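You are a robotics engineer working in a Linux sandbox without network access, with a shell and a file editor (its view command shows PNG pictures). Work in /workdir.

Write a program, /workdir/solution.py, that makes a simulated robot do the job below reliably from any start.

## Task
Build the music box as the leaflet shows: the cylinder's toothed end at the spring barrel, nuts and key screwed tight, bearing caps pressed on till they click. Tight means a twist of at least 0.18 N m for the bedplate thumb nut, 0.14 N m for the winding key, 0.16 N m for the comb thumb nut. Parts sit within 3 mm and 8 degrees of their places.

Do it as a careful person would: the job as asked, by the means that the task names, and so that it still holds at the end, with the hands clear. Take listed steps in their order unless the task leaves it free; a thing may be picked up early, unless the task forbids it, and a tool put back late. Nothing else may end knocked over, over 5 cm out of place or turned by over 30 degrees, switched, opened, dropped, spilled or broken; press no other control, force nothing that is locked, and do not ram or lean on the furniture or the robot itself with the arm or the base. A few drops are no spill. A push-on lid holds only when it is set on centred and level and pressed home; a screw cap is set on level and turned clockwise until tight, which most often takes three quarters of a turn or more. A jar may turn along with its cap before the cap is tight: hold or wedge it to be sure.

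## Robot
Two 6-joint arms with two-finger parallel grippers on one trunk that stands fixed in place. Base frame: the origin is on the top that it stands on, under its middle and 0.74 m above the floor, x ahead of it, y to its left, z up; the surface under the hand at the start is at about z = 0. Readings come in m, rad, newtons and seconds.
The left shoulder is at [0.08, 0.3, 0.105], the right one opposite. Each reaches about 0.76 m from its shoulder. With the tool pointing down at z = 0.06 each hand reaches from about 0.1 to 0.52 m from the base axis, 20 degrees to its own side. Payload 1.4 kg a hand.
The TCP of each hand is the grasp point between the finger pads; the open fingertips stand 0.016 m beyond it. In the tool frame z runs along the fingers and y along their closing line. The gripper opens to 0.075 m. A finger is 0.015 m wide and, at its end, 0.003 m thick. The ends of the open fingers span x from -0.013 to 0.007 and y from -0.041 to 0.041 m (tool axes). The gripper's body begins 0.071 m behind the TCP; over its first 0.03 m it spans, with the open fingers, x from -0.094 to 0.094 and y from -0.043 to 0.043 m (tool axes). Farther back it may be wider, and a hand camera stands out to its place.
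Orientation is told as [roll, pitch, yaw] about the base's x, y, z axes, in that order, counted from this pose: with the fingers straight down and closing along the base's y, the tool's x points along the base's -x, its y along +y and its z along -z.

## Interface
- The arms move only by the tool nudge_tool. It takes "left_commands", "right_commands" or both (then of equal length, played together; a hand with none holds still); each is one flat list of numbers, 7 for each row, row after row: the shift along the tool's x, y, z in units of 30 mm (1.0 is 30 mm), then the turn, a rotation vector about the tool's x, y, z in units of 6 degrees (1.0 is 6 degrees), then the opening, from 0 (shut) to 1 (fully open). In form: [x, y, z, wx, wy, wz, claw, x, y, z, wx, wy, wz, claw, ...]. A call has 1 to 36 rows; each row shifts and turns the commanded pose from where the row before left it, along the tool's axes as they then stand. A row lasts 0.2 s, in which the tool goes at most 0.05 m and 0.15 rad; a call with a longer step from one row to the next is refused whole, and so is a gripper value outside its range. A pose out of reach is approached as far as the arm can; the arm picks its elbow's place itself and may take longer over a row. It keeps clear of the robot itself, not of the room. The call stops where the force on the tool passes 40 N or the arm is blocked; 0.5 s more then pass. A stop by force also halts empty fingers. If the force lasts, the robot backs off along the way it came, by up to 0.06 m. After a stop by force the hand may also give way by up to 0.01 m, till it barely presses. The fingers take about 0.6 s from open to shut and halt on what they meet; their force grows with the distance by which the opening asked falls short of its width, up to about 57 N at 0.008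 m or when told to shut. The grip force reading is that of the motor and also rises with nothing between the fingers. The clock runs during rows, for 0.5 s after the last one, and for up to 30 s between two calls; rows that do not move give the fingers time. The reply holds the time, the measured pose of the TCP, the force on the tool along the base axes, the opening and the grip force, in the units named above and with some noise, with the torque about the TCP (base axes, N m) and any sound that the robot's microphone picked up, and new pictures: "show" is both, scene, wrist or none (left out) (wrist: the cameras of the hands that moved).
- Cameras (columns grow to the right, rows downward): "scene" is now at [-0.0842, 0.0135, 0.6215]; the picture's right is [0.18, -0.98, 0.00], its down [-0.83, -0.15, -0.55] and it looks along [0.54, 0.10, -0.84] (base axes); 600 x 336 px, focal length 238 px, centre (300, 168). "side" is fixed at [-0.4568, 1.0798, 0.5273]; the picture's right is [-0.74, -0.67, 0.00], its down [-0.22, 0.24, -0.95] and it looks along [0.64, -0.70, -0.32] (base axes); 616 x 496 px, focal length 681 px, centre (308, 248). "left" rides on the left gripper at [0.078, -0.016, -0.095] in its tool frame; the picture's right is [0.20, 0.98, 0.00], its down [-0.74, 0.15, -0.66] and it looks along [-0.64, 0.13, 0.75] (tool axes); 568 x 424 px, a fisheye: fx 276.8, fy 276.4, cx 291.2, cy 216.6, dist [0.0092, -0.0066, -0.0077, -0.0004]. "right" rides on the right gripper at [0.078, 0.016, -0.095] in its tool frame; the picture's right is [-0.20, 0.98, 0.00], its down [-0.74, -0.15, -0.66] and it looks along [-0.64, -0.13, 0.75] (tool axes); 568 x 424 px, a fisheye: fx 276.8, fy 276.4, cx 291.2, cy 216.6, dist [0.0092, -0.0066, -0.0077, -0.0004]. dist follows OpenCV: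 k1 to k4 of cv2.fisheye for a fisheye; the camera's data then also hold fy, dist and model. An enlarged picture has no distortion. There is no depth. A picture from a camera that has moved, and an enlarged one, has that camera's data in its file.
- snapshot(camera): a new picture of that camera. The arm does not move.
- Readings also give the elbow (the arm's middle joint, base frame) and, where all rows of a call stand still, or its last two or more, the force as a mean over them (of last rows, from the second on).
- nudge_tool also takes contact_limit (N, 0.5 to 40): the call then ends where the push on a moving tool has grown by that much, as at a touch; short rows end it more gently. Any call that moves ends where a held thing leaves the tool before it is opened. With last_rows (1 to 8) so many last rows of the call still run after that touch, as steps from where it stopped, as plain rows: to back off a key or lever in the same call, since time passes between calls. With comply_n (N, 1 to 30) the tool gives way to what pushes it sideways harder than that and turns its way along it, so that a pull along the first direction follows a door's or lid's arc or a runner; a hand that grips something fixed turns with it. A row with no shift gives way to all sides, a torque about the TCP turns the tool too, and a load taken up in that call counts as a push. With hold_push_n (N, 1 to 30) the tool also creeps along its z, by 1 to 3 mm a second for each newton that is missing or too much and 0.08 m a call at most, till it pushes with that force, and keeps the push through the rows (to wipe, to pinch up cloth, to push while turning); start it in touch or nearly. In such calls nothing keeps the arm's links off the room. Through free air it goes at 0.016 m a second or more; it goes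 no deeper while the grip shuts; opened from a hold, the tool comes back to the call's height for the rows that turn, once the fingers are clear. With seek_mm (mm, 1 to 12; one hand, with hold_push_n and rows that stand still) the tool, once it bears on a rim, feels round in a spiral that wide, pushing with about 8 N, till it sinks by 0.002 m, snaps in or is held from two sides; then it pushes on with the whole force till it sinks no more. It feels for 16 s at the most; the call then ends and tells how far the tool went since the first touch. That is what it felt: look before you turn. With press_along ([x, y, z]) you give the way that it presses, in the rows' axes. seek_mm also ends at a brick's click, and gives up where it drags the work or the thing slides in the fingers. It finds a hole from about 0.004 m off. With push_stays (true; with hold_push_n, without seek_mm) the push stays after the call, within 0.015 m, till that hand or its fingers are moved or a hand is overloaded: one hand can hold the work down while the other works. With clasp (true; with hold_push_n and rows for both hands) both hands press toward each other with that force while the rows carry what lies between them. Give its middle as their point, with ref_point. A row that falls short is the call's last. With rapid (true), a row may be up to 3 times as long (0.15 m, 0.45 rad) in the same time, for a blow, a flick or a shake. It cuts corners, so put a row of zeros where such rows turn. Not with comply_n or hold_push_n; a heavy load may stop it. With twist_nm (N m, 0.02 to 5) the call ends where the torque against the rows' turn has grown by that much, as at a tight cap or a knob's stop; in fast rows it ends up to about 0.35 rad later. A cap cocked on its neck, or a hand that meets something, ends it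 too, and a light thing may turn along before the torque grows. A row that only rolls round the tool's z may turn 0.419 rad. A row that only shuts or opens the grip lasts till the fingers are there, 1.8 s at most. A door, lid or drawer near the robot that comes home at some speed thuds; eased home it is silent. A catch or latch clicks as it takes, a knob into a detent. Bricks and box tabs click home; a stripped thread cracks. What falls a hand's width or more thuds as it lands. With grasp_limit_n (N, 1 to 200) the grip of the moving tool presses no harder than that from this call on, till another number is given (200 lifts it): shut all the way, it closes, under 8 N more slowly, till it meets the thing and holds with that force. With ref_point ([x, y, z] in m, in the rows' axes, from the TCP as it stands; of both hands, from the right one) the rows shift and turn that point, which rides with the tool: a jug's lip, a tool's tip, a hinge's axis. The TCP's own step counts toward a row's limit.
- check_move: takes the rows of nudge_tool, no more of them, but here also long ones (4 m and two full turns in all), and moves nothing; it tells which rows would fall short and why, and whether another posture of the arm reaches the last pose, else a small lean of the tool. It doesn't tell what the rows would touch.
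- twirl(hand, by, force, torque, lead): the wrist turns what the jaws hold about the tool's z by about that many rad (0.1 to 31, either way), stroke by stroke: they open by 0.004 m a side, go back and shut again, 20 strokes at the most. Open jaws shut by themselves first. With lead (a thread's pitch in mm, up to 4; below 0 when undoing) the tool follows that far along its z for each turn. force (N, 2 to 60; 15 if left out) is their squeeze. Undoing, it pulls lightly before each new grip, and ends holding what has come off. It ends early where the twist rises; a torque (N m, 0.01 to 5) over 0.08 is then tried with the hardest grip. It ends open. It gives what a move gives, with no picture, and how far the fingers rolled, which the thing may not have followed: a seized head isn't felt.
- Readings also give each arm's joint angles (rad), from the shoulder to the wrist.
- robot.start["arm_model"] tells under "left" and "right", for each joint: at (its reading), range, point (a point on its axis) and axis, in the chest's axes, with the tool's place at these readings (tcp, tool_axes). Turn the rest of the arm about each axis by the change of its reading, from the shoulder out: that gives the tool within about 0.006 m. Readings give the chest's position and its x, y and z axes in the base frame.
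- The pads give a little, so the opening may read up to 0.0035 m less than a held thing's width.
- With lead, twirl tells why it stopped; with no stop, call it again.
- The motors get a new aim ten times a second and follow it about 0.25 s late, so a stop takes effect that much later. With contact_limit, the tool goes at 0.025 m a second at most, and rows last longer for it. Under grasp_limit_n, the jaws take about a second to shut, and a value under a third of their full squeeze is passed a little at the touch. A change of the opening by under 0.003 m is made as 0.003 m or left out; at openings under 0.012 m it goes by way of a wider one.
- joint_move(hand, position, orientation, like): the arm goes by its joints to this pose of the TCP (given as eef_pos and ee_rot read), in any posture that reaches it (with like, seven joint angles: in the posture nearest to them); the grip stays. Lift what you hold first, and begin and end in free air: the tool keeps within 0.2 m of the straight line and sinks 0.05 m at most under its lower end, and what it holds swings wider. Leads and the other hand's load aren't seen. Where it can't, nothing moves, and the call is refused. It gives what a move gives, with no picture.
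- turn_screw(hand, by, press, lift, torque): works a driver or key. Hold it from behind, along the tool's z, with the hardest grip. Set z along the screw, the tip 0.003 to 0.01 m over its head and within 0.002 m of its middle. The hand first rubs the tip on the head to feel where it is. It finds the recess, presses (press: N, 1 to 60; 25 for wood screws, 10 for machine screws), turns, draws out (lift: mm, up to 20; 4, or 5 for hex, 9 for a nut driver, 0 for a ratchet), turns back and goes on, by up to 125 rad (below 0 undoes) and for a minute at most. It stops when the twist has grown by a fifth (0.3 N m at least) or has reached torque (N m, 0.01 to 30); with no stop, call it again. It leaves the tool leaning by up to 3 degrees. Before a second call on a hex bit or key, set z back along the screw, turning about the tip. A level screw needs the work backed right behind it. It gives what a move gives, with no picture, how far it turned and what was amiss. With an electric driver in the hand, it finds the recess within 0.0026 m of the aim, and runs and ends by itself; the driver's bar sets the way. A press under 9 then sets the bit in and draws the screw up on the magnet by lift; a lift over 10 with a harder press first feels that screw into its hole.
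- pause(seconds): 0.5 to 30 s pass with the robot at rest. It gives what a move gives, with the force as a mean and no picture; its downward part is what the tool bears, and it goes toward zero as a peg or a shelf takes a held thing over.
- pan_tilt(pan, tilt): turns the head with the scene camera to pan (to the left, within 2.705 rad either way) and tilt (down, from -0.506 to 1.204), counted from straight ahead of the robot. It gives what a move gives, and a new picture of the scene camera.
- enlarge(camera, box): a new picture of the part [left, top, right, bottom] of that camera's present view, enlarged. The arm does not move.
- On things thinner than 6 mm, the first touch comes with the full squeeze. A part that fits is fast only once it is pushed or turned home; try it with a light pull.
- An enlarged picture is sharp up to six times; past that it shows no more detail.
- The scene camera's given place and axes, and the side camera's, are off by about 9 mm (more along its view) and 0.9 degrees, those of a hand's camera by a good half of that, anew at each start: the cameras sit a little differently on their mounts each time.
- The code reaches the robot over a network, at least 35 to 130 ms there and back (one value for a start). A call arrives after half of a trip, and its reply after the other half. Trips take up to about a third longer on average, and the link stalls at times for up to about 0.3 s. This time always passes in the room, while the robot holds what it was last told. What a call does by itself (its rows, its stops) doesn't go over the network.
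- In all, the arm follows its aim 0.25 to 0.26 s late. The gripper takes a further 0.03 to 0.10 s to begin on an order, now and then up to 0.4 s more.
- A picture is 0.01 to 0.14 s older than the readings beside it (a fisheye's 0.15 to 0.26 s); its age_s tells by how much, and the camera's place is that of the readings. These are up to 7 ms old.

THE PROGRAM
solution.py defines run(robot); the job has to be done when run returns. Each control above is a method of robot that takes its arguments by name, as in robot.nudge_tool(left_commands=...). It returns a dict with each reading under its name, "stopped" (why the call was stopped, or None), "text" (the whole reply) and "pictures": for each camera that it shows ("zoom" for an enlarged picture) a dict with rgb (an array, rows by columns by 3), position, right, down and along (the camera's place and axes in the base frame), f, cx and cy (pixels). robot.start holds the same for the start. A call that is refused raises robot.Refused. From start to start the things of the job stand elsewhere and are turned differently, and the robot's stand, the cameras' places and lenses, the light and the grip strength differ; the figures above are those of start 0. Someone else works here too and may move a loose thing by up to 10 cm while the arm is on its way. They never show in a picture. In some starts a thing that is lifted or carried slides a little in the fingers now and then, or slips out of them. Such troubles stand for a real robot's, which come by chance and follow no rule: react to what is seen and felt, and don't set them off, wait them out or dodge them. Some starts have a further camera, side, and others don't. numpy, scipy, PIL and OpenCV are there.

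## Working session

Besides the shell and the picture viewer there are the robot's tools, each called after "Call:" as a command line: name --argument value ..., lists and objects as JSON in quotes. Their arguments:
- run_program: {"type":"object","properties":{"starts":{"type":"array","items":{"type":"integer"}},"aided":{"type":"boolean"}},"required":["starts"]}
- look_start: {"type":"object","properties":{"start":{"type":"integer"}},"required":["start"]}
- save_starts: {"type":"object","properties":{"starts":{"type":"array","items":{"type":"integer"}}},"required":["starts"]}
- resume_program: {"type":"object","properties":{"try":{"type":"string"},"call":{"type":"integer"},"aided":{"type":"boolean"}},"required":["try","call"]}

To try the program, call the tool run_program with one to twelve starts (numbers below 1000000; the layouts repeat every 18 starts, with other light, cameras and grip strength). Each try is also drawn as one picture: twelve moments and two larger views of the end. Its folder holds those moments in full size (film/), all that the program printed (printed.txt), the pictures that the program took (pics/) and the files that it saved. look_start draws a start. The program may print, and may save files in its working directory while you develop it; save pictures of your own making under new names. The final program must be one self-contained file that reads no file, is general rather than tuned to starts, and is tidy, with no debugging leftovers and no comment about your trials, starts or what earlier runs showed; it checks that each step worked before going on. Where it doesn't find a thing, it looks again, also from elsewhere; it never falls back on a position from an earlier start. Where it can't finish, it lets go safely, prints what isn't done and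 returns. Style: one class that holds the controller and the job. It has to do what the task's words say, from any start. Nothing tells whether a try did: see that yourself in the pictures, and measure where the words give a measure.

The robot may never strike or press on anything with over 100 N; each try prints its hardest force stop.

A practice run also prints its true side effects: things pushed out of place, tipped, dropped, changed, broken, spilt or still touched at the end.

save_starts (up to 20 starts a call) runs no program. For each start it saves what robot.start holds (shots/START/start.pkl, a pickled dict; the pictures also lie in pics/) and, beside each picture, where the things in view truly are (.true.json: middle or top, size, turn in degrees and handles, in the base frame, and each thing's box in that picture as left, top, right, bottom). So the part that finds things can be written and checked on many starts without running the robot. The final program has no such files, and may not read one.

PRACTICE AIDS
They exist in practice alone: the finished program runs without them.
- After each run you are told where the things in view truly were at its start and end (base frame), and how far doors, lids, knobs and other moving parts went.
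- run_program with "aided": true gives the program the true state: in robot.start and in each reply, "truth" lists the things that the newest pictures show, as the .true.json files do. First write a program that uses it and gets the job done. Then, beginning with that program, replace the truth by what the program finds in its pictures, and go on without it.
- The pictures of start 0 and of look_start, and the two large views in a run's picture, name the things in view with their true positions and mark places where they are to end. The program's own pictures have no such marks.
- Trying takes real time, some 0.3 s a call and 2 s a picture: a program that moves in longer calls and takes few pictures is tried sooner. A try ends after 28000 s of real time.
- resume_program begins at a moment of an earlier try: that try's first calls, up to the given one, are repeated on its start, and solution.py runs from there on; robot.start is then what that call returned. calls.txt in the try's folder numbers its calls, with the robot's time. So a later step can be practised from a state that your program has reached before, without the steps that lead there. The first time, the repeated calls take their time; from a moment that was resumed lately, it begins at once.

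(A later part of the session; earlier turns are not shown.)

```bash
cd /workdir && cat src/80_act.py src/90_job.py
```

```text
    # ------------------------------------------------------------------------------------------------ handling

    def middle(self, thing):
        return apply(self.place_of(thing), thing.model.middle)

    def study(self, arm, thing):
        """Measures a loose thing in the picture that was just taken, and enlarged. If it is not as expected, it is
        looked for afresh in that picture, along with what it may have been mistaken for."""
        close = self.zoom(arm, self.middle(thing), max(0.00014, thing.model.radius / 260))
        if self.measure(arm, thing, close, 0.55):
            if not self.wrong_way(arm, close, thing, self.expect(arm, thing)[0]):
                return True
            M = self.place_of(thing)
            self.put(thing, M @ reversal(thing, M), 0.005, 0.05)
            return False
        for other in self.things:
            if other.state == 'loose' and (np.linalg.norm(self.middle(other) - self.middle(thing)) < 0.04
                                           or 'bell' in other.kind and 'bell' in thing.kind):
                other.state = 'lost'
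        self.scan(arm)
        return False

    def clear_way(self, arm):
        for other in self.arms.values():
            if other is not arm:
                self.park(other)

    def take(self, thing, carry):
        """Picks a thing up. False if the plan has to be made again."""
        arm, grip = carry.arm, carry.grip
        self.clear_way(arm)
        arm.opening = min(1.0, (grip.width + CLEAR) / FULL_OPENING)
        goal = self.at_rest(thing) @ carry.like @ grip.pose
        far = [back for back in (75, 55) if comfort(arm.name, self.joints_for(arm, goal @ at(z=-back))) > 0.03]
        for back in far[:1] + [32]:
            if not (self.travel(arm, goal @ at(z=-back), look=True) and self.study(arm, thing)):
                return self.failed(arm, goal)
            goal = self.at_rest(thing) @ carry.like @ grip.pose
            if comfort(arm.name, self.joints_for(arm, goal)) < 0:
                return self.failed(arm, goal)
        self.settle(arm, goal @ at(z=-28), within=(0.003, 0.003, 0.005, 0.04, 0.04, 0.04), tries=2)
        hover = self.hover(arm, goal)
        if not (self.drive(arm, self.line_to(arm, hover), 0.5)
                and self.settle(arm, hover, 0.013 * Z, (0.0012, 0.0012, 0.002, 0.02, 0.02, 0.03), tries=3) < 4):
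            self.let_go(arm, grip.width)
            return self.failed(arm, goal)
        self.dip(arm, (self.tool(arm) - goal)[2, 3])
        lift = 0.02 if self.place_of(thing)[2, 3] < 0.025 else 0.045
        before = self.tool(arm)
        self.grip(arm, 0)
        if abs(self.width(arm) + 0.0015 - grip.width) > 0.004:
            self.let_go(arm, grip.width)
            return self.failed(arm, goal)
        self.hold(arm, thing, inv(before) @ self.place_of(thing), Record(pose=carry.like @ grip.pose, width=grip.width))
        self.drive(arm, self.line_to(arm, shifted(self.tool(arm), lift * Z)), 0.4, look=True, free=False)
        return self.see_held(arm)

    def failed(self, arm, G):
        """Remembers a pose of the tool that did not work, so that later plans avoid it."""
        self.failures.append((arm, G))
        return False

    def hold(self, arm, thing, in_hand, grip):
        """Notes that the fingers have centred and squared a thing between them."""
        miss = gap(np.eye(4), in_hand @ grip.pose) * [1, 0, 1, 0, 1, 0]
        thing.host, thing.state, arm.held, arm.grip = arm, 'held', thing, grip
        thing.home = inv(self.mount(arm)) @ nudged(np.eye(4), miss) @ inv(grip.pose)
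        self.error(thing.name)[:] = 0
        self.loosen(arm, 1.0)

    def loosen(self, arm, factor):
        """Allows for the held thing to lie differently in the fingers."""
        thing, frame = arm.held, adjoint(arm.grip.pose @ at(z=10))
        thing.home = nudged(thing.home, self.error(thing.name))
        self.believe(thing.name, frame @ spread(0.0015 * factor, 0.0004, 0.0015 * factor, 0.015, 0.025 * factor, 0.015) @ frame.T
                     + spread([0] * 5, thing.wobble))

    def see_held(self, arm, close=None):
        """Measures the held thing in the fingers. False if it does not show; if they have closed, it is lost."""
        thing = arm.held
        if self.width(arm) < 0.005:
            self.put(thing, self.place_of(thing), 0.03, 0.3)
            thing.state, arm.held = 'lost', None
            return False
        close = close or self.zoom(arm, self.middle(thing), max(0.00012, thing.model.radius / 260))
        for factor in (2, 5, 1):
            if self.measure(arm, thing, close):
                return True
            self.loosen(arm, factor)
        return False

    def let_go(self, arm, width, back=0.03):
        """Opens the fingers and draws them off."""
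        arm.held = None
        self.grip(arm, width + CLEAR)
        self.drive(arm, self.line_to(arm, self.tool(arm) @ at(z=-back / MM)), 0.5, look=True, free=False)

    def seat_pose(self, step, variant):
        return self.place_of(self.first(step.host)) @ self.seats(step, step.thing)[variant]

    def see_box(self, arm, step, close):
        """Measures what a step's part is fitted to. If none of it is as expected, the base may have been shifted."""
        hosts = [self.base] + [thing for thing in (self.bedplate, self.first('governor'))
                               if thing.state == 'fitted' and thing is not step.thing and thing.kind in ('bedplate', step.host)]
        for shift in (0.003, 0.008, None):
            if any([self.measure(arm, host, close, 0.4) for host in hosts]):
                return True
            if shift:
                slot = self.slots[self.base.name]
                self.doubt[slot, slot] += spread(shift, shift, 0, 0, 0, 6 * shift)
        return False

    def sight(self, arm, step, variant):
        """Measures the held thing and its host in one picture."""
        close = self.zoom(arm, apply(self.seat_pose(step, variant), Z * step.depth), 0.00016)
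        return self.see_box(arm, step, close) & self.see_held(arm, close)

    def offset(self, arm, seat):
        """How far the held thing is from its seat, along and about the axes of the room."""
        M = self.place_of(arm.held)
        return np.r_[M[:3, 3] - seat[:3, 3], turn_vector(M[:3, :3] @ seat[:3, :3].T)]

    def shoulder_step(self, arm, depth):
        """The turn of the shoulder that sinks the TCP by depth."""
        G, points, _ = forward(arm.name, arm.q)
        return np.eye(6)[1] * depth / ((G[:3, 3] - points[1]) @ heading(arm.q[0]))

    def hover(self, arm, goal):
        """The pose just over goal from which the shoulder alone leads there; the other joints then stay as they are."""
        return self.tool(arm, self.joints_for(arm, goal) - self.shoulder_step(arm, 0.005))

    def dip(self, arm, depth):
        self.drive(arm, [arm.q + self.shoulder_step(arm, depth)], 0.3, free=False)

    def line_up(self, arm, step, variant, beyond):
        """Holds the part just over its seat, or beyond it as the camera looks, so that the shoulder alone will lower
        it into the mouth. False if that cannot be seen to be so."""
        size = arm.held.model.radius
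        within = np.r_[0.0006, 0.0006, 0.0015, [min(0.025, 0.002 / size)] * 2, 0.0007 / size]
        if len(arm.held.likes) > 8 and arm.held.kind != 'cylinder' or step.free:
            within[5] = 0.08
        for attempt in range(5):
            if not self.sight(arm, step, variant):
                return False
            inside, seat = self.in_hand(arm), self.seat_pose(step, variant)
            aside = beyond * unit((seat - self.camera(arm))[:3, 3] * [1, 1, 0])
            goal, before = self.hover(arm, shifted(seat, aside + Z * (step.depth - 0.001)) @ inv(inside)), arm.q
            miss = self.settle(arm, goal, inside[:3, 3], within)
            if attempt and np.abs(arm.q - before).max() < 0.008 * attempt and miss < 1 + 0.3 * attempt:
                return True
            self.play(arm, [], look=True)
        return miss < 4

    def lower(self, arm, step, variant):
        """Lets the lined-up part down. True if it went as far as it should without force."""
        seat, mouth = self.seat_pose(step, variant), max(step.depth - 0.004, step.stop + 0.002)
        self.dip(arm, self.offset(arm, seat)[2] - max(step.stop - 0.001, step.depth - 0.007))
        if self.offset(arm, seat)[2] > mouth and all(self.bear(arm, arm.held.weight + force, seat) > mouth for force in (3, 6)):
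            return False
        if step.click:
            return True
        arm.push = 0
        goal = shifted(seat, self.offset(arm, seat)[:3] * [0.5, 0.5, 0] + Z * (step.stop - 0.002))
        self.drive(arm, self.line_to(arm, goal @ inv(self.in_hand(arm))), 0.25, free=False)
        return any(self.bear(arm, arm.held.weight + force, seat) < step.stop + 0.002 for force in (3, 6, 9))

    def bear(self, arm, force, seat):
        """Presses the held part down with about force, and gives its height over the seat."""
        arm.push = force
        self.drive(arm, [arm.q], 0.15, free=False)
        return self.offset(arm, seat)[2]

    def press(self, arm, seat):
        """Presses a cap harder and harder until it clicks."""
        for force in (6, 10, 14, 18, 22, 26, 30, 35):
            if self.snapped or self.bear(arm, force, seat) > 0.0035 and force > 10:
                break
        return self.snapped

    def insert(self, step, carry):
        """Takes the held part to its seat and leaves it there. True if it is seen to sit right."""
        arm, thing, variant = carry.arm, step.thing, self.best_seat(carry.arm, step, carry.grip.width)
        if variant is None:
            return self.failed(arm, carry.goal @ carry.grip.pose)
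        goal = self.seat_pose(step, variant) @ inv(self.in_hand(arm))
        if not (self.travel(arm, shifted(goal, Z * (step.depth + 0.01)), look=True) and self.mate(arm, step, variant)):
            return self.failed(arm, goal)
        self.put(thing, shifted(self.seats(step, thing)[variant], Z * step.stop), 0.001, 0.03, self.first(step.host), (0.0015, 0.02))
        step.rise = step.stop
        self.let_go(arm, carry.grip.width)
        return self.sits(arm, step)

    def mate(self, arm, step, variant):
        """Lowers the held part onto its seat, aiming a little nearer or farther if it catches."""
        for beyond in np.array([0, 0, 1.2, -1.2, 2.4, -2.4]) * MM:
            if not self.line_up(arm, step, variant, beyond):
                break
            seat, self.snapped = self.seat_pose(step, variant), False
            down = self.lower(arm, step, variant) and (not step.click or self.press(arm, seat))
            if arm.push:
                self.bear(arm, step.thing.weight if down else 0, seat)
            arm.push = 0
            if down:
                return True
            self.drive(arm, self.line_to(arm, shifted(seat, Z * (step.depth + 0.012)) @ inv(self.in_hand(arm))), 0.3, True, False)
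        return False

    def sits(self, arm, step):
        """Whether the part is on its seat in the picture that was just taken; None if it does not show."""
        thing = step.thing
        close = self.zoom(arm, self.middle(thing), max(0.00016, thing.model.radius / 260))
        self.see_box(arm, step, close)
        if not self.measure(arm, thing, close, 0.4):
            return None
        M = inv(self.place_of(thing.host)) @ self.place_of(thing)
        step.rise = M[2, 3] - step.seat[2, 3]
        swing = np.linalg.norm(M[:3, :3] - self.seats(step, thing)[:, :3, :3], axis=(1, 2)).min() / np.sqrt(2)
        askew = np.linalg.norm(M[:2, 2]) if len(self.seats(step, thing)) > 8 and thing.kind != 'cylinder' else swing
        return np.linalg.norm((M - step.seat)[:2, 3]) < 0.0025 and step.rise < step.stop + 0.002 and askew < 0.14

    def inspect(self, step):
        """Looks at a fitted part from other sides. If it does not sit right, it counts as loose or lost again."""
        thing, home, verdicts = step.thing, step.thing.home, []
        arm = min(self.arms.values(), key=lambda arm: np.linalg.norm(self.middle(thing) - arm_foot(arm.name)))
        self.clear_way(arm)
        arm.opening, options = 1.0, self.viewpoints(arm, self.middle(thing), (0.17, 0.22), margin=0.02)
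        for roll in (0, 1.0, -1.0)[:len(options)]:
            self.put(thing, home, 0.002, 0.1, thing.host, (0.005, 0.1))
            if self.travel(arm, min(options, key=lambda option: abs(option[1][5] - roll) + abs(option[1][4]))[0], look=True):
                verdicts.append((self.sits(arm, step), self.place_of(thing)))
                if verdicts[-1][0]:
                    return True
        seen = [place for verdict, place in verdicts if verdict is not None]
        self.put(thing, seen[-1] if seen else self.place_of(thing), 0.002, 0.05, level=(0.002, 0.05))
        thing.state = 'loose' if seen else 'lost'
        return False

    def set_down(self, arm, step):
        """Puts the held thing on the table, where it can best be taken up again for a step."""
        thing = arm.held
        for _ in range(4):
            carries = self.plan(step, thing, self.free_places(thing))[1]
            if not carries:
                break
            goal = carries[0].goal @ carries[0].grip.pose
            there = self.travel(arm, shifted(goal, 0.014 * Z), look=True)
            if not (self.see_held(arm) or arm.held):
                return
            if there and self.settle(arm, shifted(goal, 0.008 * Z), within=(0.004, 0.004, 0.003, 0.02, 0.02, 0.06)) < 3:
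                break
            self.failed(arm, goal)
        self.land(arm)

    def land(self, arm):
        """Lowers the held thing until it rests on what is under it, and lets it go."""
        thing, world, G = arm.held, self.world(), self.tool(arm)
        while (room := self.room(arm, G, world)) > 0.0003:
            G = shifted(G, -room * Z)
        self.drive(arm, self.line_to(arm, shifted(G, -0.003 * Z)), 0.2, free=False)
        if thing.weight:
            self.bear(arm, thing.weight, G)
        arm.push = 0
        self.put(thing, resting(thing, self.place_of(thing)), 0.003, 0.08)
        self.let_go(arm, arm.grip.width)
        self.study(arm, thing)

    # ------------------------------------------------------------------------------------------------ screwing

    def turning_pose(self, thing, yaw):
        """The tool on a nut or key, leaning so that the wrist is over the thread."""
        return tool_pose(apply(self.place_of(thing), thing.grips[0].point), yaw, TURNING_LEAN) @ at(z=-13)

    def arc(self, arm, thing):
        """The longest run of yaws, clockwise, through which a hand can turn a thing."""
        toward = np.arctan2(*(self.middle(thing) - arm_foot(arm.name))[1::-1])
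        options, world = toward + np.arange(2.0, -2.01, -0.1), self.world([thing])
        poses = np.array([self.turning_pose(thing, yaw) for yaw in options])
        good = np.minimum(*[comfort(arm.name, self.joints_for(arm, shifted(poses, z * Z))) for z in (0, 0.02)]) > 0.06
        good[good] = [self.room(arm, G, world, thing.grips[0].width + 0.01) > 0.002 for G in poses[good]]
        runs = [list(run) for fine, run in itertools.groupby(range(len(good)), good.__getitem__) if fine]
        return options[max(runs, key=len, default=[])]

    def roll(self, arm, thing, yaws, pace, lift=0.0, **options):
        """Takes the tool round a thing through the yaws, first rising by lift."""
        poses = [shifted(self.turning_pose(thing, yaw), lift * Z) for yaw in yaws]
        if lift:
            self.drive(arm, self.line_to(arm, poses[0]), 0.7, free=False)
        route = self.joints_for(arm, np.array(poses))
        return self.drive(arm, route, pace, free=False, **options, **({'rapid': True} if pace > 1 else {}))

    def yaw_of(self, arm, near):
        G = self.tool(arm)
        return near + np.angle(complex(G[1, 1], -G[0, 1]) * np.exp(-1j * near))

    def twist(self, arm):
        return self.reading[arm.name + '_torque'][2]

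    def wings(self, thing, arc):
        """The yaw at which to grip next: the arc's first, or the first one in line with the wings of the key. Where
        the arc is short, that may lie a little before it; the closing fingers then turn the key the rest of the way."""
        if thing.kind != 'key':
            return arc[0]
        first = max(arc[0] + 0.15, arc[-1] + np.pi + 0.15)
        return first - (first - np.arctan2(*self.place_of(thing)[1::-1, 0])) % np.pi

    def screw(self, step):
        """Turns a nut or the key home, stroke by stroke. True once it has borne well over its torque on its seat."""
        thing, width = step.thing, step.thing.grips[0].width
        arm, arc = max([(arm, self.arc(arm, thing)) for arm in self.arms.values()], key=lambda pair: len(pair[1]))
        if len(arc) < 6:
            return False
        self.clear_way(arm)
        arm.opening, lift, yaw = (width + 0.014) / FULL_OPENING, 0.02 * (thing.kind == 'key'), None
        for stroke in range(int(70 / (0.1 * len(arc)))):
            look, start = lift or stroke % 3 == 0 or step.rise < 0.0015, min(self.wings(thing, arc), arc[0] + 0.1)
            if yaw is not None:
                self.roll(arm, thing, np.linspace(yaw, start, 30), 3, lift, look=look)
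            elif not self.travel(arm, shifted(self.turning_pose(thing, start), 0.02 * Z), look=True):
                return False
            if look:
                self.put(thing, nudged(thing.home, self.error(thing.name)), 0.0004, 0.15, thing.host, (0.002, 0.01))
                if not self.sits(arm, step):
                    return False
            before = self.wings(thing, arc)
            start = min(before, arc[0] + 0.1)
            if lift or yaw is None:
                self.settle(arm, shifted(self.turning_pose(thing, start), 0.02 * Z), within=(0.003, 0.003, 0.005, 0.05, 0.05, 0.1))
                self.drive(arm, self.line_to(arm, self.turning_pose(thing, start)), 0.7)
            self.settle(arm, self.turning_pose(thing, start), within=(0.003, 0.003, 0.002, 0.04, 0.04, 0.2), tries=3)
            self.grip(arm, 0)
            start, near = self.yaw_of(arm, start), step.rise < 0.0012
            end = start - np.pi if lift and start - np.pi > arc[-1] else arc[-1]
            free = self.roll(arm, thing, np.linspace(start, end, 30)[1:], 0.8 if near else 3, twist_nm=0.25)
            tight = near and not free and self.tighten(arm, thing, self.yaw_of(arm, arc.mean()), arc[-1], step.torque + 0.2)
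            yaw = self.yaw_of(arm, arc.mean())
            sunk = (before - yaw) / (2 * np.pi) * PITCH
            step.rise, thing.home = step.rise - sunk, nudged(thing.home, self.error(thing.name)) @ at(0, 0, -sunk / MM, yaw - before)
            self.error(thing.name)[:] = 0
            if tight:
                self.let_go(arm, width - 0.002)
                return True
            self.grip(arm, width + 0.014)
        return False

    def tighten(self, arm, thing, start, end, torque):
        """Turns on in small steps until the wrist has felt torque twice running."""
        felt = []
        for yaw in np.arange(start, end - 0.1, -0.06)[1:14]:
            self.roll(arm, thing, [yaw], 0.6)
            felt.append(self.twist(arm))
            if min(felt[-2:]) > torque and len(felt) > 1:
                self.roll(arm, thing, [self.yaw_of(arm, yaw) + 0.01], 0.6)
                return True
        return False
    # ------------------------------------------------------------------------------------------------ the job

    def survey(self):
        """Finds the base, learns the errors of both arms by it, and looks for the parts."""
        for arm in self.arms.values():
            self.drive(arm, self.line_to(arm, shifted(self.tool(arm), 0.05 * Z - 0.04 * heading(arm.q[0]))))
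        for eye in itertools.islice(self.looks(), 2):
            self.scan(eye)
        if not self.find([self.base]):
            raise Stuck('the base was not found')
        for arm in self.arms.values():
            self.clear_way(arm)
            self.calibrate(arm)
        self.find(self.things)

    def advance(self, step):
        """Makes the next move toward a step, from whatever state the last one has left. True once the step is done."""
        for arm in self.arms.values():
            if arm.held:
                self.play(arm, [], look=True)
                if self.see_held(arm) or arm.held:
                    self.set_down(arm, step)
                else:
                    self.scan(arm)
        if step.thing and step.thing.state == 'fitted':
            return self.inspect(step) and (not step.torque or self.screw(step))
        if not self.find([thing for thing in self.things if thing.kind == step.kind]):
            if not any(thing.kind == step.kind and thing.state == 'loose' for thing in self.things):
                raise Stuck('the ' + step.kind + ' was not found')
        step.thing, carries = self.choose(step)
        if not carries:
            raise Stuck('no hand can bring the ' + step.kind + ' to its place')
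        if not self.take(step.thing, carries[0]) or not carries[0].last:
            return False
        return self.insert(step, carries[0]) and (not step.torque or self.screw(step))

    def do(self, step):
        for _ in range(16):
            try:
                step.done = self.advance(step)
            except self.robot.Refused:
                self.synced = None
            if step.done:
                return
        raise Stuck('the ' + step.kind + ' would not go home')

    def withdraw(self):
        """Lets go of whatever is held, and takes both hands clear."""
        for arm in self.arms.values():
            if arm.held:
                self.set_down(arm, next(step for step in self.steps if step.thing is arm.held))
            self.park(arm)

    def build(self):
        try:
            self.survey()
            for step in self.steps:
                self.do(step)
        except Stuck as reason:
            print('Stopped:', reason)
        finally:
            self.withdraw()
        left = [step.kind for step in self.steps if not step.done]
        print('Not done: ' + ', '.join(left) if left else 'The music box is built.')


class Stuck(Exception):
    """The job cannot go on."""


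def run(robot):
    MusicBoxBuilder(robot).build()
```

```bash
cd /workdir && cat src/30_vision.py src/35_models.py
```

```text
# ---------------------------------------------------------------------------------------------------- pictures


def camera_pose(picture):
    U, _, V = np.linalg.svd(np.c_[picture['right'], picture['down'], picture['along']])
    return pose(U @ V, picture['position'])


def make_view(picture):
    lab = cv2.cvtColor(np.asarray(picture['rgb'], np.float32) / 255, cv2.COLOR_RGB2Lab)
    return Record(rgb=picture['rgb'], lab=cv2.GaussianBlur(lab * np.float32([1, 1.5, 1]), (0, 0), 0.8),
                  focus=np.array([picture['f'], picture.get('fy', picture['f'])]),
                  centre=np.array([picture['cx'], picture['cy']]), size=np.array(lab.shape[1::-1]),
                  bend=picture['dist'] if picture.get('model') == 'fisheye' else None, slopes={},
                  tones=None, likeness={})


def fisheye_gain(view, angle):
    return np.polyval([*view.bend[::-1], 1.0], angle * angle)


def project(view, points):
    """Pixels of points that are given in the camera's frame."""
    if view.bend is None:
        return view.centre + view.focus * points[..., :2] / np.maximum(points[..., 2:], 1e-6)
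    radius = np.linalg.norm(points[..., :2], axis=-1, keepdims=True) + 1e-12
    angle = np.arctan2(radius, points[..., 2:])
    return view.centre + view.focus * points[..., :2] * angle * fisheye_gain(view, angle) / radius


def rays(view, pixels):
    flat = (pixels - view.centre) / view.focus
    radius = np.linalg.norm(flat, axis=-1, keepdims=True) + 1e-12
    angle = np.arctan(radius) if view.bend is None else radius
    for _ in range(0 if view.bend is None else 6):
        angle = radius / fisheye_gain(view, angle)
    return np.concatenate([flat / radius * np.sin(angle), np.cos(angle)], -1)


def in_picture(view, points, border=5):
    pixels = project(view, points)
    inside = (pixels > border).all(-1) & (pixels < view.size - border).all(-1) & (points[..., 2] > 0.02)
    return inside if view.bend is None else inside & (np.linalg.norm(pixels - view.centre, axis=-1) < 275 - border)


def visible_edges(piece, M, view, cover=()):
    """The samples that show of a shape at M; M and the covering solids are given in the camera's frame."""
    eye = inv(M)[:3, 3]
    points, along, normal, weight = outline_of(piece, eye)
    keep = np.flatnonzero((weight > 0) & in_picture(view, apply(M, points)))
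    keep = keep[~hidden(piece.solids, points[keep], eye, -0.0003)]
    keep = keep[~hidden(cover, apply(M, points[keep]), np.zeros(3), 0.001)]
    seen = apply(M, points[keep])
    pixels = project(view, seen)
    rate = np.stack([(project(view, seen + M[:3, k] * 1e-5) - pixels) * 1e5 for k in range(3)], -1)
    across = unit(np.einsum('nij,nj->ni', rate, along[keep]))[:, ::-1] * [-1, 1]
    gain = np.einsum('ni,nij->nj', across, rate)
    sign = np.where((gain * normal[keep]).sum(1) < 0, -1, 1)[:, None]
    return Record(index=keep, points=points[keep], pixels=pixels, across=across * sign, gain=gain * sign,
                  weight=weight[keep], luma=piece.edges[keep, 15])


def pick_colours(image, pixels):
    flat = (pixels.reshape(len(pixels), -1, 2) - 0.5).clip(-1e4, 1e4).astype(np.float32)
    values = cv2.remap(image, flat, None, cv2.INTER_LINEAR, borderMode=cv2.BORDER_REPLICATE)
    return values.reshape(pixels.shape[:-1] + image.shape[2:])


def match_edges(view, edges, reach, likely=0.0, leeway=1e3):
    """How far across each sample the picture has an edge, within reach pixels, and how clear that edge is.
    Edges count for less the more they lie beyond leeway from the likely offset."""
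    steps = np.arange(-reach - 2, reach + 3)
    along = edges.across[:, ::-1] * [1, -1]
    strips = pick_colours(view.lab, edges.pixels[:, None, None] + edges.across[:, None, None] * steps[:, None]
                          + along[:, None, None] * np.array([-1.5, 0, 1.5])[:, None, None])
    strips[..., 0] *= edges.luma[:, None, None]
    mean = strips.mean(1)
    slope = np.linalg.norm(mean[:, 2:] - mean[:, :-2], axis=-1) / 2
    grain = np.linalg.norm(strips[:, 2, 2:-2] - strips[:, 0, 2:-2], axis=-1) / 3
    middle = slope[:, 1:-1]
    peaks = (middle >= slope[:, :-2]) & (middle > slope[:, 2:]) & (middle > 1.5 * grain) & (middle > 0.7)
    clear = peaks * middle / (middle + 4) * np.exp(-0.5 * ((steps[2:-2, None] - likely) / leeway).T ** 4)
    best, row = (clear * np.exp(-0.5 * (steps[2:-2] / (0.9 * reach)) ** 2)).argmax(1), np.arange(len(clear))
    before, peak, after = slope[row, best], slope[row, best + 1], slope[row, best + 2]
    fine = np.clip(0.5 * (before - after) / np.minimum(before - 2 * peak + after, -1e-6), -0.5, 0.5)
    return steps[2:-2][best] + fine, clear[row, best]


def pixel_doubt(edges, doubt):
    """How each sample moves across the picture for a twist of the shape, and how far it may be off."""
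    J = np.c_[edges.gain, np.cross(edges.points, edges.gain)]
    return J, np.sqrt(np.einsum('ni,ij,nj->n', J, doubt, J))


def fit_pose(piece, views, expected, doubt, cover=(), start=None, reaches=(10, 6, 4, 3, 2, 2)):
    """Fits a shape's pose in the camera's frame to its edges in the views, of which the last is the finest;
    doubt is the covariance of expected."""
    M, prior = expected if start is None else start, np.linalg.inv(doubt)
    for widest in reaches:
        found, away, step = [], gap(expected, M), np.zeros(6)
        for view in views:
            edges, reach = visible_edges(piece, M, view, cover), widest if view is views[-1] else 2
            if len(edges.weight):
                J, sigma = pixel_doubt(edges, doubt)
                found.append(np.c_[J, *match_edges(view, edges, reach, -J @ away, 3 * sigma + 1), edges.weight, reach + 0 * sigma])
        if not found:
            return Record(pose=M, share=0.0, count=0.0, surprise=0.0)
        J, (offset, clear, weight, reach) = np.vstack(found)[:, :6], np.vstack(found)[:, 6:].T
        for scale in (1.0, 0.6, 0.4, 0.3):
            trust = weight * clear / (1 + ((offset - J @ step) / np.maximum(scale * reach, 0.6)) ** 2) ** 2
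            trust /= np.maximum(1.0, reach / 3) ** 2
            information = J.T @ (J * trust[:, None])
            step = np.linalg.solve(information + prior, J.T @ (trust * offset) - prior @ away)
        M, left = nudged(M, step), offset - J @ step
    share = (weight * (clear > 0.15) * (np.abs(left) < 1.2)).sum() / weight.sum()
    return Record(pose=M, share=share, count=weight.sum(), surprise=np.sqrt((away + step) @ prior @ (away + step)),
                  information=information, pull=J.T @ (trust * left))


def edge_strengths(view, blur):
    """For eight directions, how much of an edge each pixel is."""
    if blur not in view.slopes:
        soft = cv2.GaussianBlur(view.lab, (0, 0), blur)
        dx, dy = (cv2.Sobel(soft, -1, *order, scale=blur / 8) for order in ((1, 0), (0, 1)))
        xx, xy, yy = (dx * dx).sum(-1), (dx * dy).sum(-1), (dy * dy).sum(-1)
        slopes = np.array([np.sqrt(np.abs(c * c * xx + 2 * c * s * xy + s * s * yy), dtype=np.float32)
                           for c, s, _ in map(heading, np.arange(8) * np.pi / 8)])
        slopes = np.maximum(slopes - np.roll(slopes, 4, 0), 0)
        view.slopes[blur] = slopes / (slopes + 4)
    return view.slopes[blur]


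def slide_search(piece, M, view, reach, cover=(), blur=2.0):
    """Slides the outline over the picture by up to reach pixels; gives the best score and the pose that goes with it."""
    edges = visible_edges(piece, M, view, cover)
    if len(edges.weight) < 4:
        return 0.0, M
    steps = np.arange(-int(reach / blur), int(reach / blur) + 1) * blur
    way = np.round(np.arctan2(edges.across[:, 1], edges.across[:, 0]) * 8 / np.pi).astype(int) % 8
    u, v = ((edges.pixels[:, k, None] + steps).astype(int).clip(0, view.size[k] - 1) for k in (0, 1))
    score = np.einsum('n,nij->ij', edges.weight / edges.weight.sum(),
                      edge_strengths(view, blur)[way[:, None, None], v[:, :, None], u[:, None, :]])
    row, column = np.unravel_index(score.argmax(), score.shape)
    middle = apply(M, edges.points.mean(0))
    aim = rays(view, project(view, middle) + [steps[column], steps[row]])
    return score[row, column], pose(turn(np.cross(unit(middle), aim))) @ M


# ---------------------------------------------------------------------------------------------------- models
# Each part is drawn as it sits in the box: x to the right, y away from the robot, z up from its underside.


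def stud(x, y, radius, z0, z1, count=8):
    return placed(join(rod(radius, z0, z1 - 1.2, count, luma=0.1), rim(radius - 0.5, z1, 10, 0.5, crease=0)), at(x, y))


def base_shape(long=144.2, wide=94.2, top=23.0, edge=4.0, stud_y=-57.0, stud_r=3.1, stud_top=42.3, left=-62.0, middle=0.0,
               right=56.0, post_y=67.0, post_r=5.75, shoulder=69.0, pin_r=2.45, pin_top=97.5):
    post = join(rod(post_r, top, shoulder - 1, 10), rim(post_r, shoulder, 12, 1.0, crease=0),
                rod(pin_r, shoulder, pin_top - 1.5, 8, luma=0.3), rim(pin_r, pin_top, 6, 1.5, crease=0))
    return join(box((-long, -wide, 0), (long, wide, top), (60, 40, 3), edge, foot=0.3),
                *[stud(x, stud_y, stud_r, top, stud_top) for x in (-100, 100)],
                *[placed(post, at(x, post_y)) for x in (left, middle, right)])


def bedplate_shape(wide=53.0, top=5.0, hole_y=-37.0, hole_r=3.7, block_x=50.0, block_near=-48.1, block_far=-26.0,
                   block_top=27.9, stud_x=37.0, stud_r=2.5, stud_top=51.9, arbor_x=-101.0, arbor_y=27.0, arbor_r=3.5,
                   thread_r=3.0, arbor_top=42.0, post_x=66.0, post_y=13.0, post_thick=4.9, post_wide=14.0, post_top=45.0,
                   slot=4.8, floor=25.2, pocket_x=101.0, pocket_y=27.0, pocket_out=14.5, pocket_in=11.7, pocket_top=13.0):
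    faint = dict(rounding=0.6, outline=0.5, crease=0.2, foot=0.3)
    post = join(box((-post_thick, -post_wide, top), (post_thick, post_wide, floor), (2, 5, 5), **faint),
                *[box((-post_thick, y0, floor), (post_thick, y1, post_top), (3, 3, 5), **faint)
                  for y0, y1 in ((-post_wide, -slot), (slot, post_wide))])
    wall = box((pocket_in, -pocket_out, top), (pocket_out, pocket_out, pocket_top), (0, 7, 0), 0.3, 0.5, 0.2, 0.3)
    return join(box((-126, -wide, 0), (126, wide, top), (60, 26, 0), crease=1, foot=0),
                box((-block_x, block_near, top), (block_x, block_far, block_top), (20, 6, 5), **faint),
                *[placed(rim(hole_r, top, 14, hole=True), at(100 * side, hole_y)) for side in (-1, 1)],
                *[stud(stud_x * side, hole_y, stud_r, block_top, stud_top) for side in (-1, 1)],
                *[placed(post, at(post_x * side, post_y)) for side in (-1, 1)],
                placed(rod(arbor_r, top, 29, 5, 0.5), at(arbor_x, arbor_y)), stud(arbor_x, arbor_y, thread_r, 29, arbor_top, 5),
                *[placed(wall, at(pocket_x, pocket_y, 0, k * np.pi / 2)) for k in range(4)])


def nut_shape(radius=11.53, neck=7.0, hole=2.75, under=7.0, top=18.0, bevel=0.6, mouth=0.6, rib=0.35, foot=0.5):
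    return join(lathe((0, 0), (neck - foot, 0, 0.5, 0), (neck, foot, 0.5, 0), (neck, under, 0, 0), (radius - bevel, under, 0.7, 0),
                      (radius, under + bevel, 0.7, 0), (radius, top - bevel, 1, 0.4), (radius - bevel, top, 1, 0.7),
                      (hole + mouth, top, 1, 0.4), (hole, top - mouth, 1, 0.7), (hole, 0)),
                rod(radius + rib, under + bevel, top - bevel, 4, 0.5), rod(neck, foot, under, 4, 0.7))


def cylinder_shape(drum=15.0, gear_r=19.5, gear_in=-50.0, gear_out=-56.0, disc_r=18.5, disc_in=50.0, disc_out=56.0,
                   collar_r=7.0, collar=59.5, axle_r=4.0, end=70.4):
    wheels = [join(rod(r, z0, z1, 1, 0.5), rim(r, z1, 24, 0.4, weight, weight), rim(r, z0, 24, 0.4, weight, weight, -1))
              for r, z0, z1, weight in ((gear_r, gear_out, gear_in, 0.4), (disc_r, disc_in, disc_out, 1.0))]
    axle = join(rod(collar_r, disc_out, collar, 2), rim(collar_r, collar, 12, 0.3, crease=0.3), rod(axle_r, collar, end, 4),
                rim(axle_r, end, 12, 0.5, crease=0))
    return placed(join(rod(drum, gear_in, disc_in, 30, 0.6), *wheels, axle, placed(axle, pose(DOWN))), pose(turn(Y * np.pi / 2)))


def cap_shape(thick=8.4, long=17.47, top=15.0, waist=6.05, edge=2.0, skirt_thick=8.75, skirt_long=17.57, hem=1.6):
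    return join(box((-thick, -long, waist), (thick, long, top), (8, 14, 4), edge, foot=0.5),
                box((-skirt_thick, -skirt_long, 0), (skirt_thick, skirt_long, waist), (8, 14, 5), hem))


def comb_shape(long=50.0, near=-11.0, far=11.0, top=12.0, hole_x=37.0, hole=3.1, teeth_x=48.5, tips=33.0, teeth_top=2.0):
    return join(box((-long, near, 0), (long, far, top), (30, 8, 2), 0.4, crease=0.7, foot=0.15),
                box((-teeth_x, far, 0), (teeth_x, tips, teeth_top), (16, 5, 0), 0, 0.3, 0, 0),
                *[placed(rim(hole, top, 16, hole=True), at(hole_x * side)) for side in (-1, 1)])


def governor_shape(half=11.0, top=30.0, pin=2.0, pin_top=47.3, edge=1.2):
    return join(box((-half, -half, 0), (half, half, top), (12, 12, 12), edge, crease=0.3, foot=0.5),
                rod(pin, top, pin_top - pin, 8), rim(pin, pin_top, 10, 0.9 * pin, crease=0))


def barrel_shape(radius=22.03, top=24.0, hole=4.03, bevel=0.6, mouth=0.6, foot=0.4):
    return join(lathe((0, 0), (radius - foot, 0, 0.4, 0), (radius, foot, 0.4, 0), (radius, top - bevel, 1, 0.4),
                      (radius - bevel, top, 1, 0.4), (hole + mouth, top, 1, 0.4), (hole, top - mouth, 1, 1), (hole, 0)),
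                rod(radius, foot, top - bevel, 6))


def fan_shape(hub=6.5, top=14.0, hole=2.35, span=20.0, thick=1.0, tall=7.0, level=7.0, bevel=0.6, mouth=0.6, edge=0.3):
    blade = box((hub - 1, -thick, level - tall), (span, thick, level + tall), (10, 0, 8), edge)
    return join(lathe((0, 0), (hub - 0.4, 0, 0.5, 0), (hub, 0.4, 0.5, 0), (hub, top - bevel, 1, 0.7), (hub - bevel, top, 1, 0.3),
                      (hole + mouth, top, 1, 0.3), (hole, top - mouth, 1, 1), (hole, 0)),
                rod(hub, 0.4, top - bevel, 5), blade, placed(blade, at(yaw=np.pi)))


def key_shape(hub=7.08, neck=13.8, crown=24.0, hole=3.3, root=5.3, span=21.0, thick=2.2, under=12.0, top=27.9, edge=1.7,
              bevel=0.5, cone=1.55, waist=15.3):
    wing = box((root, -thick, under), (span, thick, top), (10, 0, 10), edge)
    edges = lathe((hole, neck), (hole, bevel, 1, 1), (hole + bevel, 0, 1, 0.3), (hub - bevel, 0, 1, 0.5), (hub, bevel, 1, 0.5),
                  (hub, neck - bevel, 0.5, 0.5), (hub - cone, neck, 0, 0), (hub, waist, 0.5, 0.5),
                  (hub, crown - cone, 1, 1), (hub - cone, crown, 1, 1), (0, crown))
    return join(edges, rod(hub, bevel, crown - cone, 10), wing, placed(wing, at(yaw=np.pi)))


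def bell_shape(radius, lip=2.0, knob=7.0, top=26.0, hole=2.78, root=16.0):
    angles = np.linspace(0, np.arccos(knob / radius), 7)
    dome = list(zip(radius * np.cos(angles), lip + (root - lip) * np.sin(angles) / np.sin(angles[-1])))
    return join(turned(dome, 2, 0.4), rim(radius, 0, 40, 0.5, 0.4, 0, -1), rod(knob, root, top, 4, 0.6),
                lathe((radius, root), (knob, root, 0, 1.5), (knob, top, 2, 2), (hole, top, 1, 1), (hole, 0)))


def finger_edges(width):
    """The edges of both fingers as the hand's camera sees them, in the tool's frame."""
    pieces = []
    for side in (1, -1):
        outer = [(x, side * (width / 2 + y), z) for x, y, z in ((7, 3.2, 15), (7.14, 7.84, -11.1), (7.37, 24, -50))]
        inner = [(x, side * (width / 2 - 0.39 + (16 - z) * 0.0536), z)
                 for x, z in ((-2.05, 15), (-16.8, 2.5), (-43.3, -28), (7, 14), (7.37, -40))]
        pieces += [line(a, b, X, (0, side, 0.3), count=16) for a, b in zip(outer, outer[1:])]
        pieces += [line(a, b, -side * Y, Z - X, count=12) for a, b in zip(inner[:2], inner[1:3])]
        pieces += [line(*inner[3:], X, -side * Y, crease=0.2, count=16),
                   line((7, side * (width / 2 + 0.6), 16), (7, side * (width / 2 + 1.8), 16), X, Z, 2.0, count=2)]
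    return join(*pieces)


def hand_corners(width):
    """The corners of the hand's convex pieces in the tool's frame: fingertips, fingers, body and camera."""
    levels = [(16, -3, 3.2), (3, -17, 5.7), (-11, -29, 7.9), (-36, -55, 18), (-55, -94, 27), (-71, -94, 35)]
    rings = {side: [[(x, side * (width / 2 + y), z) for x in (back, 7.2) for y in (0, thick)] for z, back, thick in levels]
             for side in (1, -1)}
    pieces = [sum(rings[side][a:b], []) for a, b in ((0, 3), (2, 4), (3, 6)) for side in (1, -1)]
    pieces.append(list(itertools.product((-115, 10), (-50, 50), (-71, -110))))
    pieces.append(list(itertools.product((-90, 0), (-45, 45), (-110, -200))))
    pieces.append([(x, y, z) for x, z in ((68, -118), (80, -92), (96, -100), (112, -122), (88, -144)) for y in (-32, 32)])
    return [np.array(piece, float) for piece in pieces]
```

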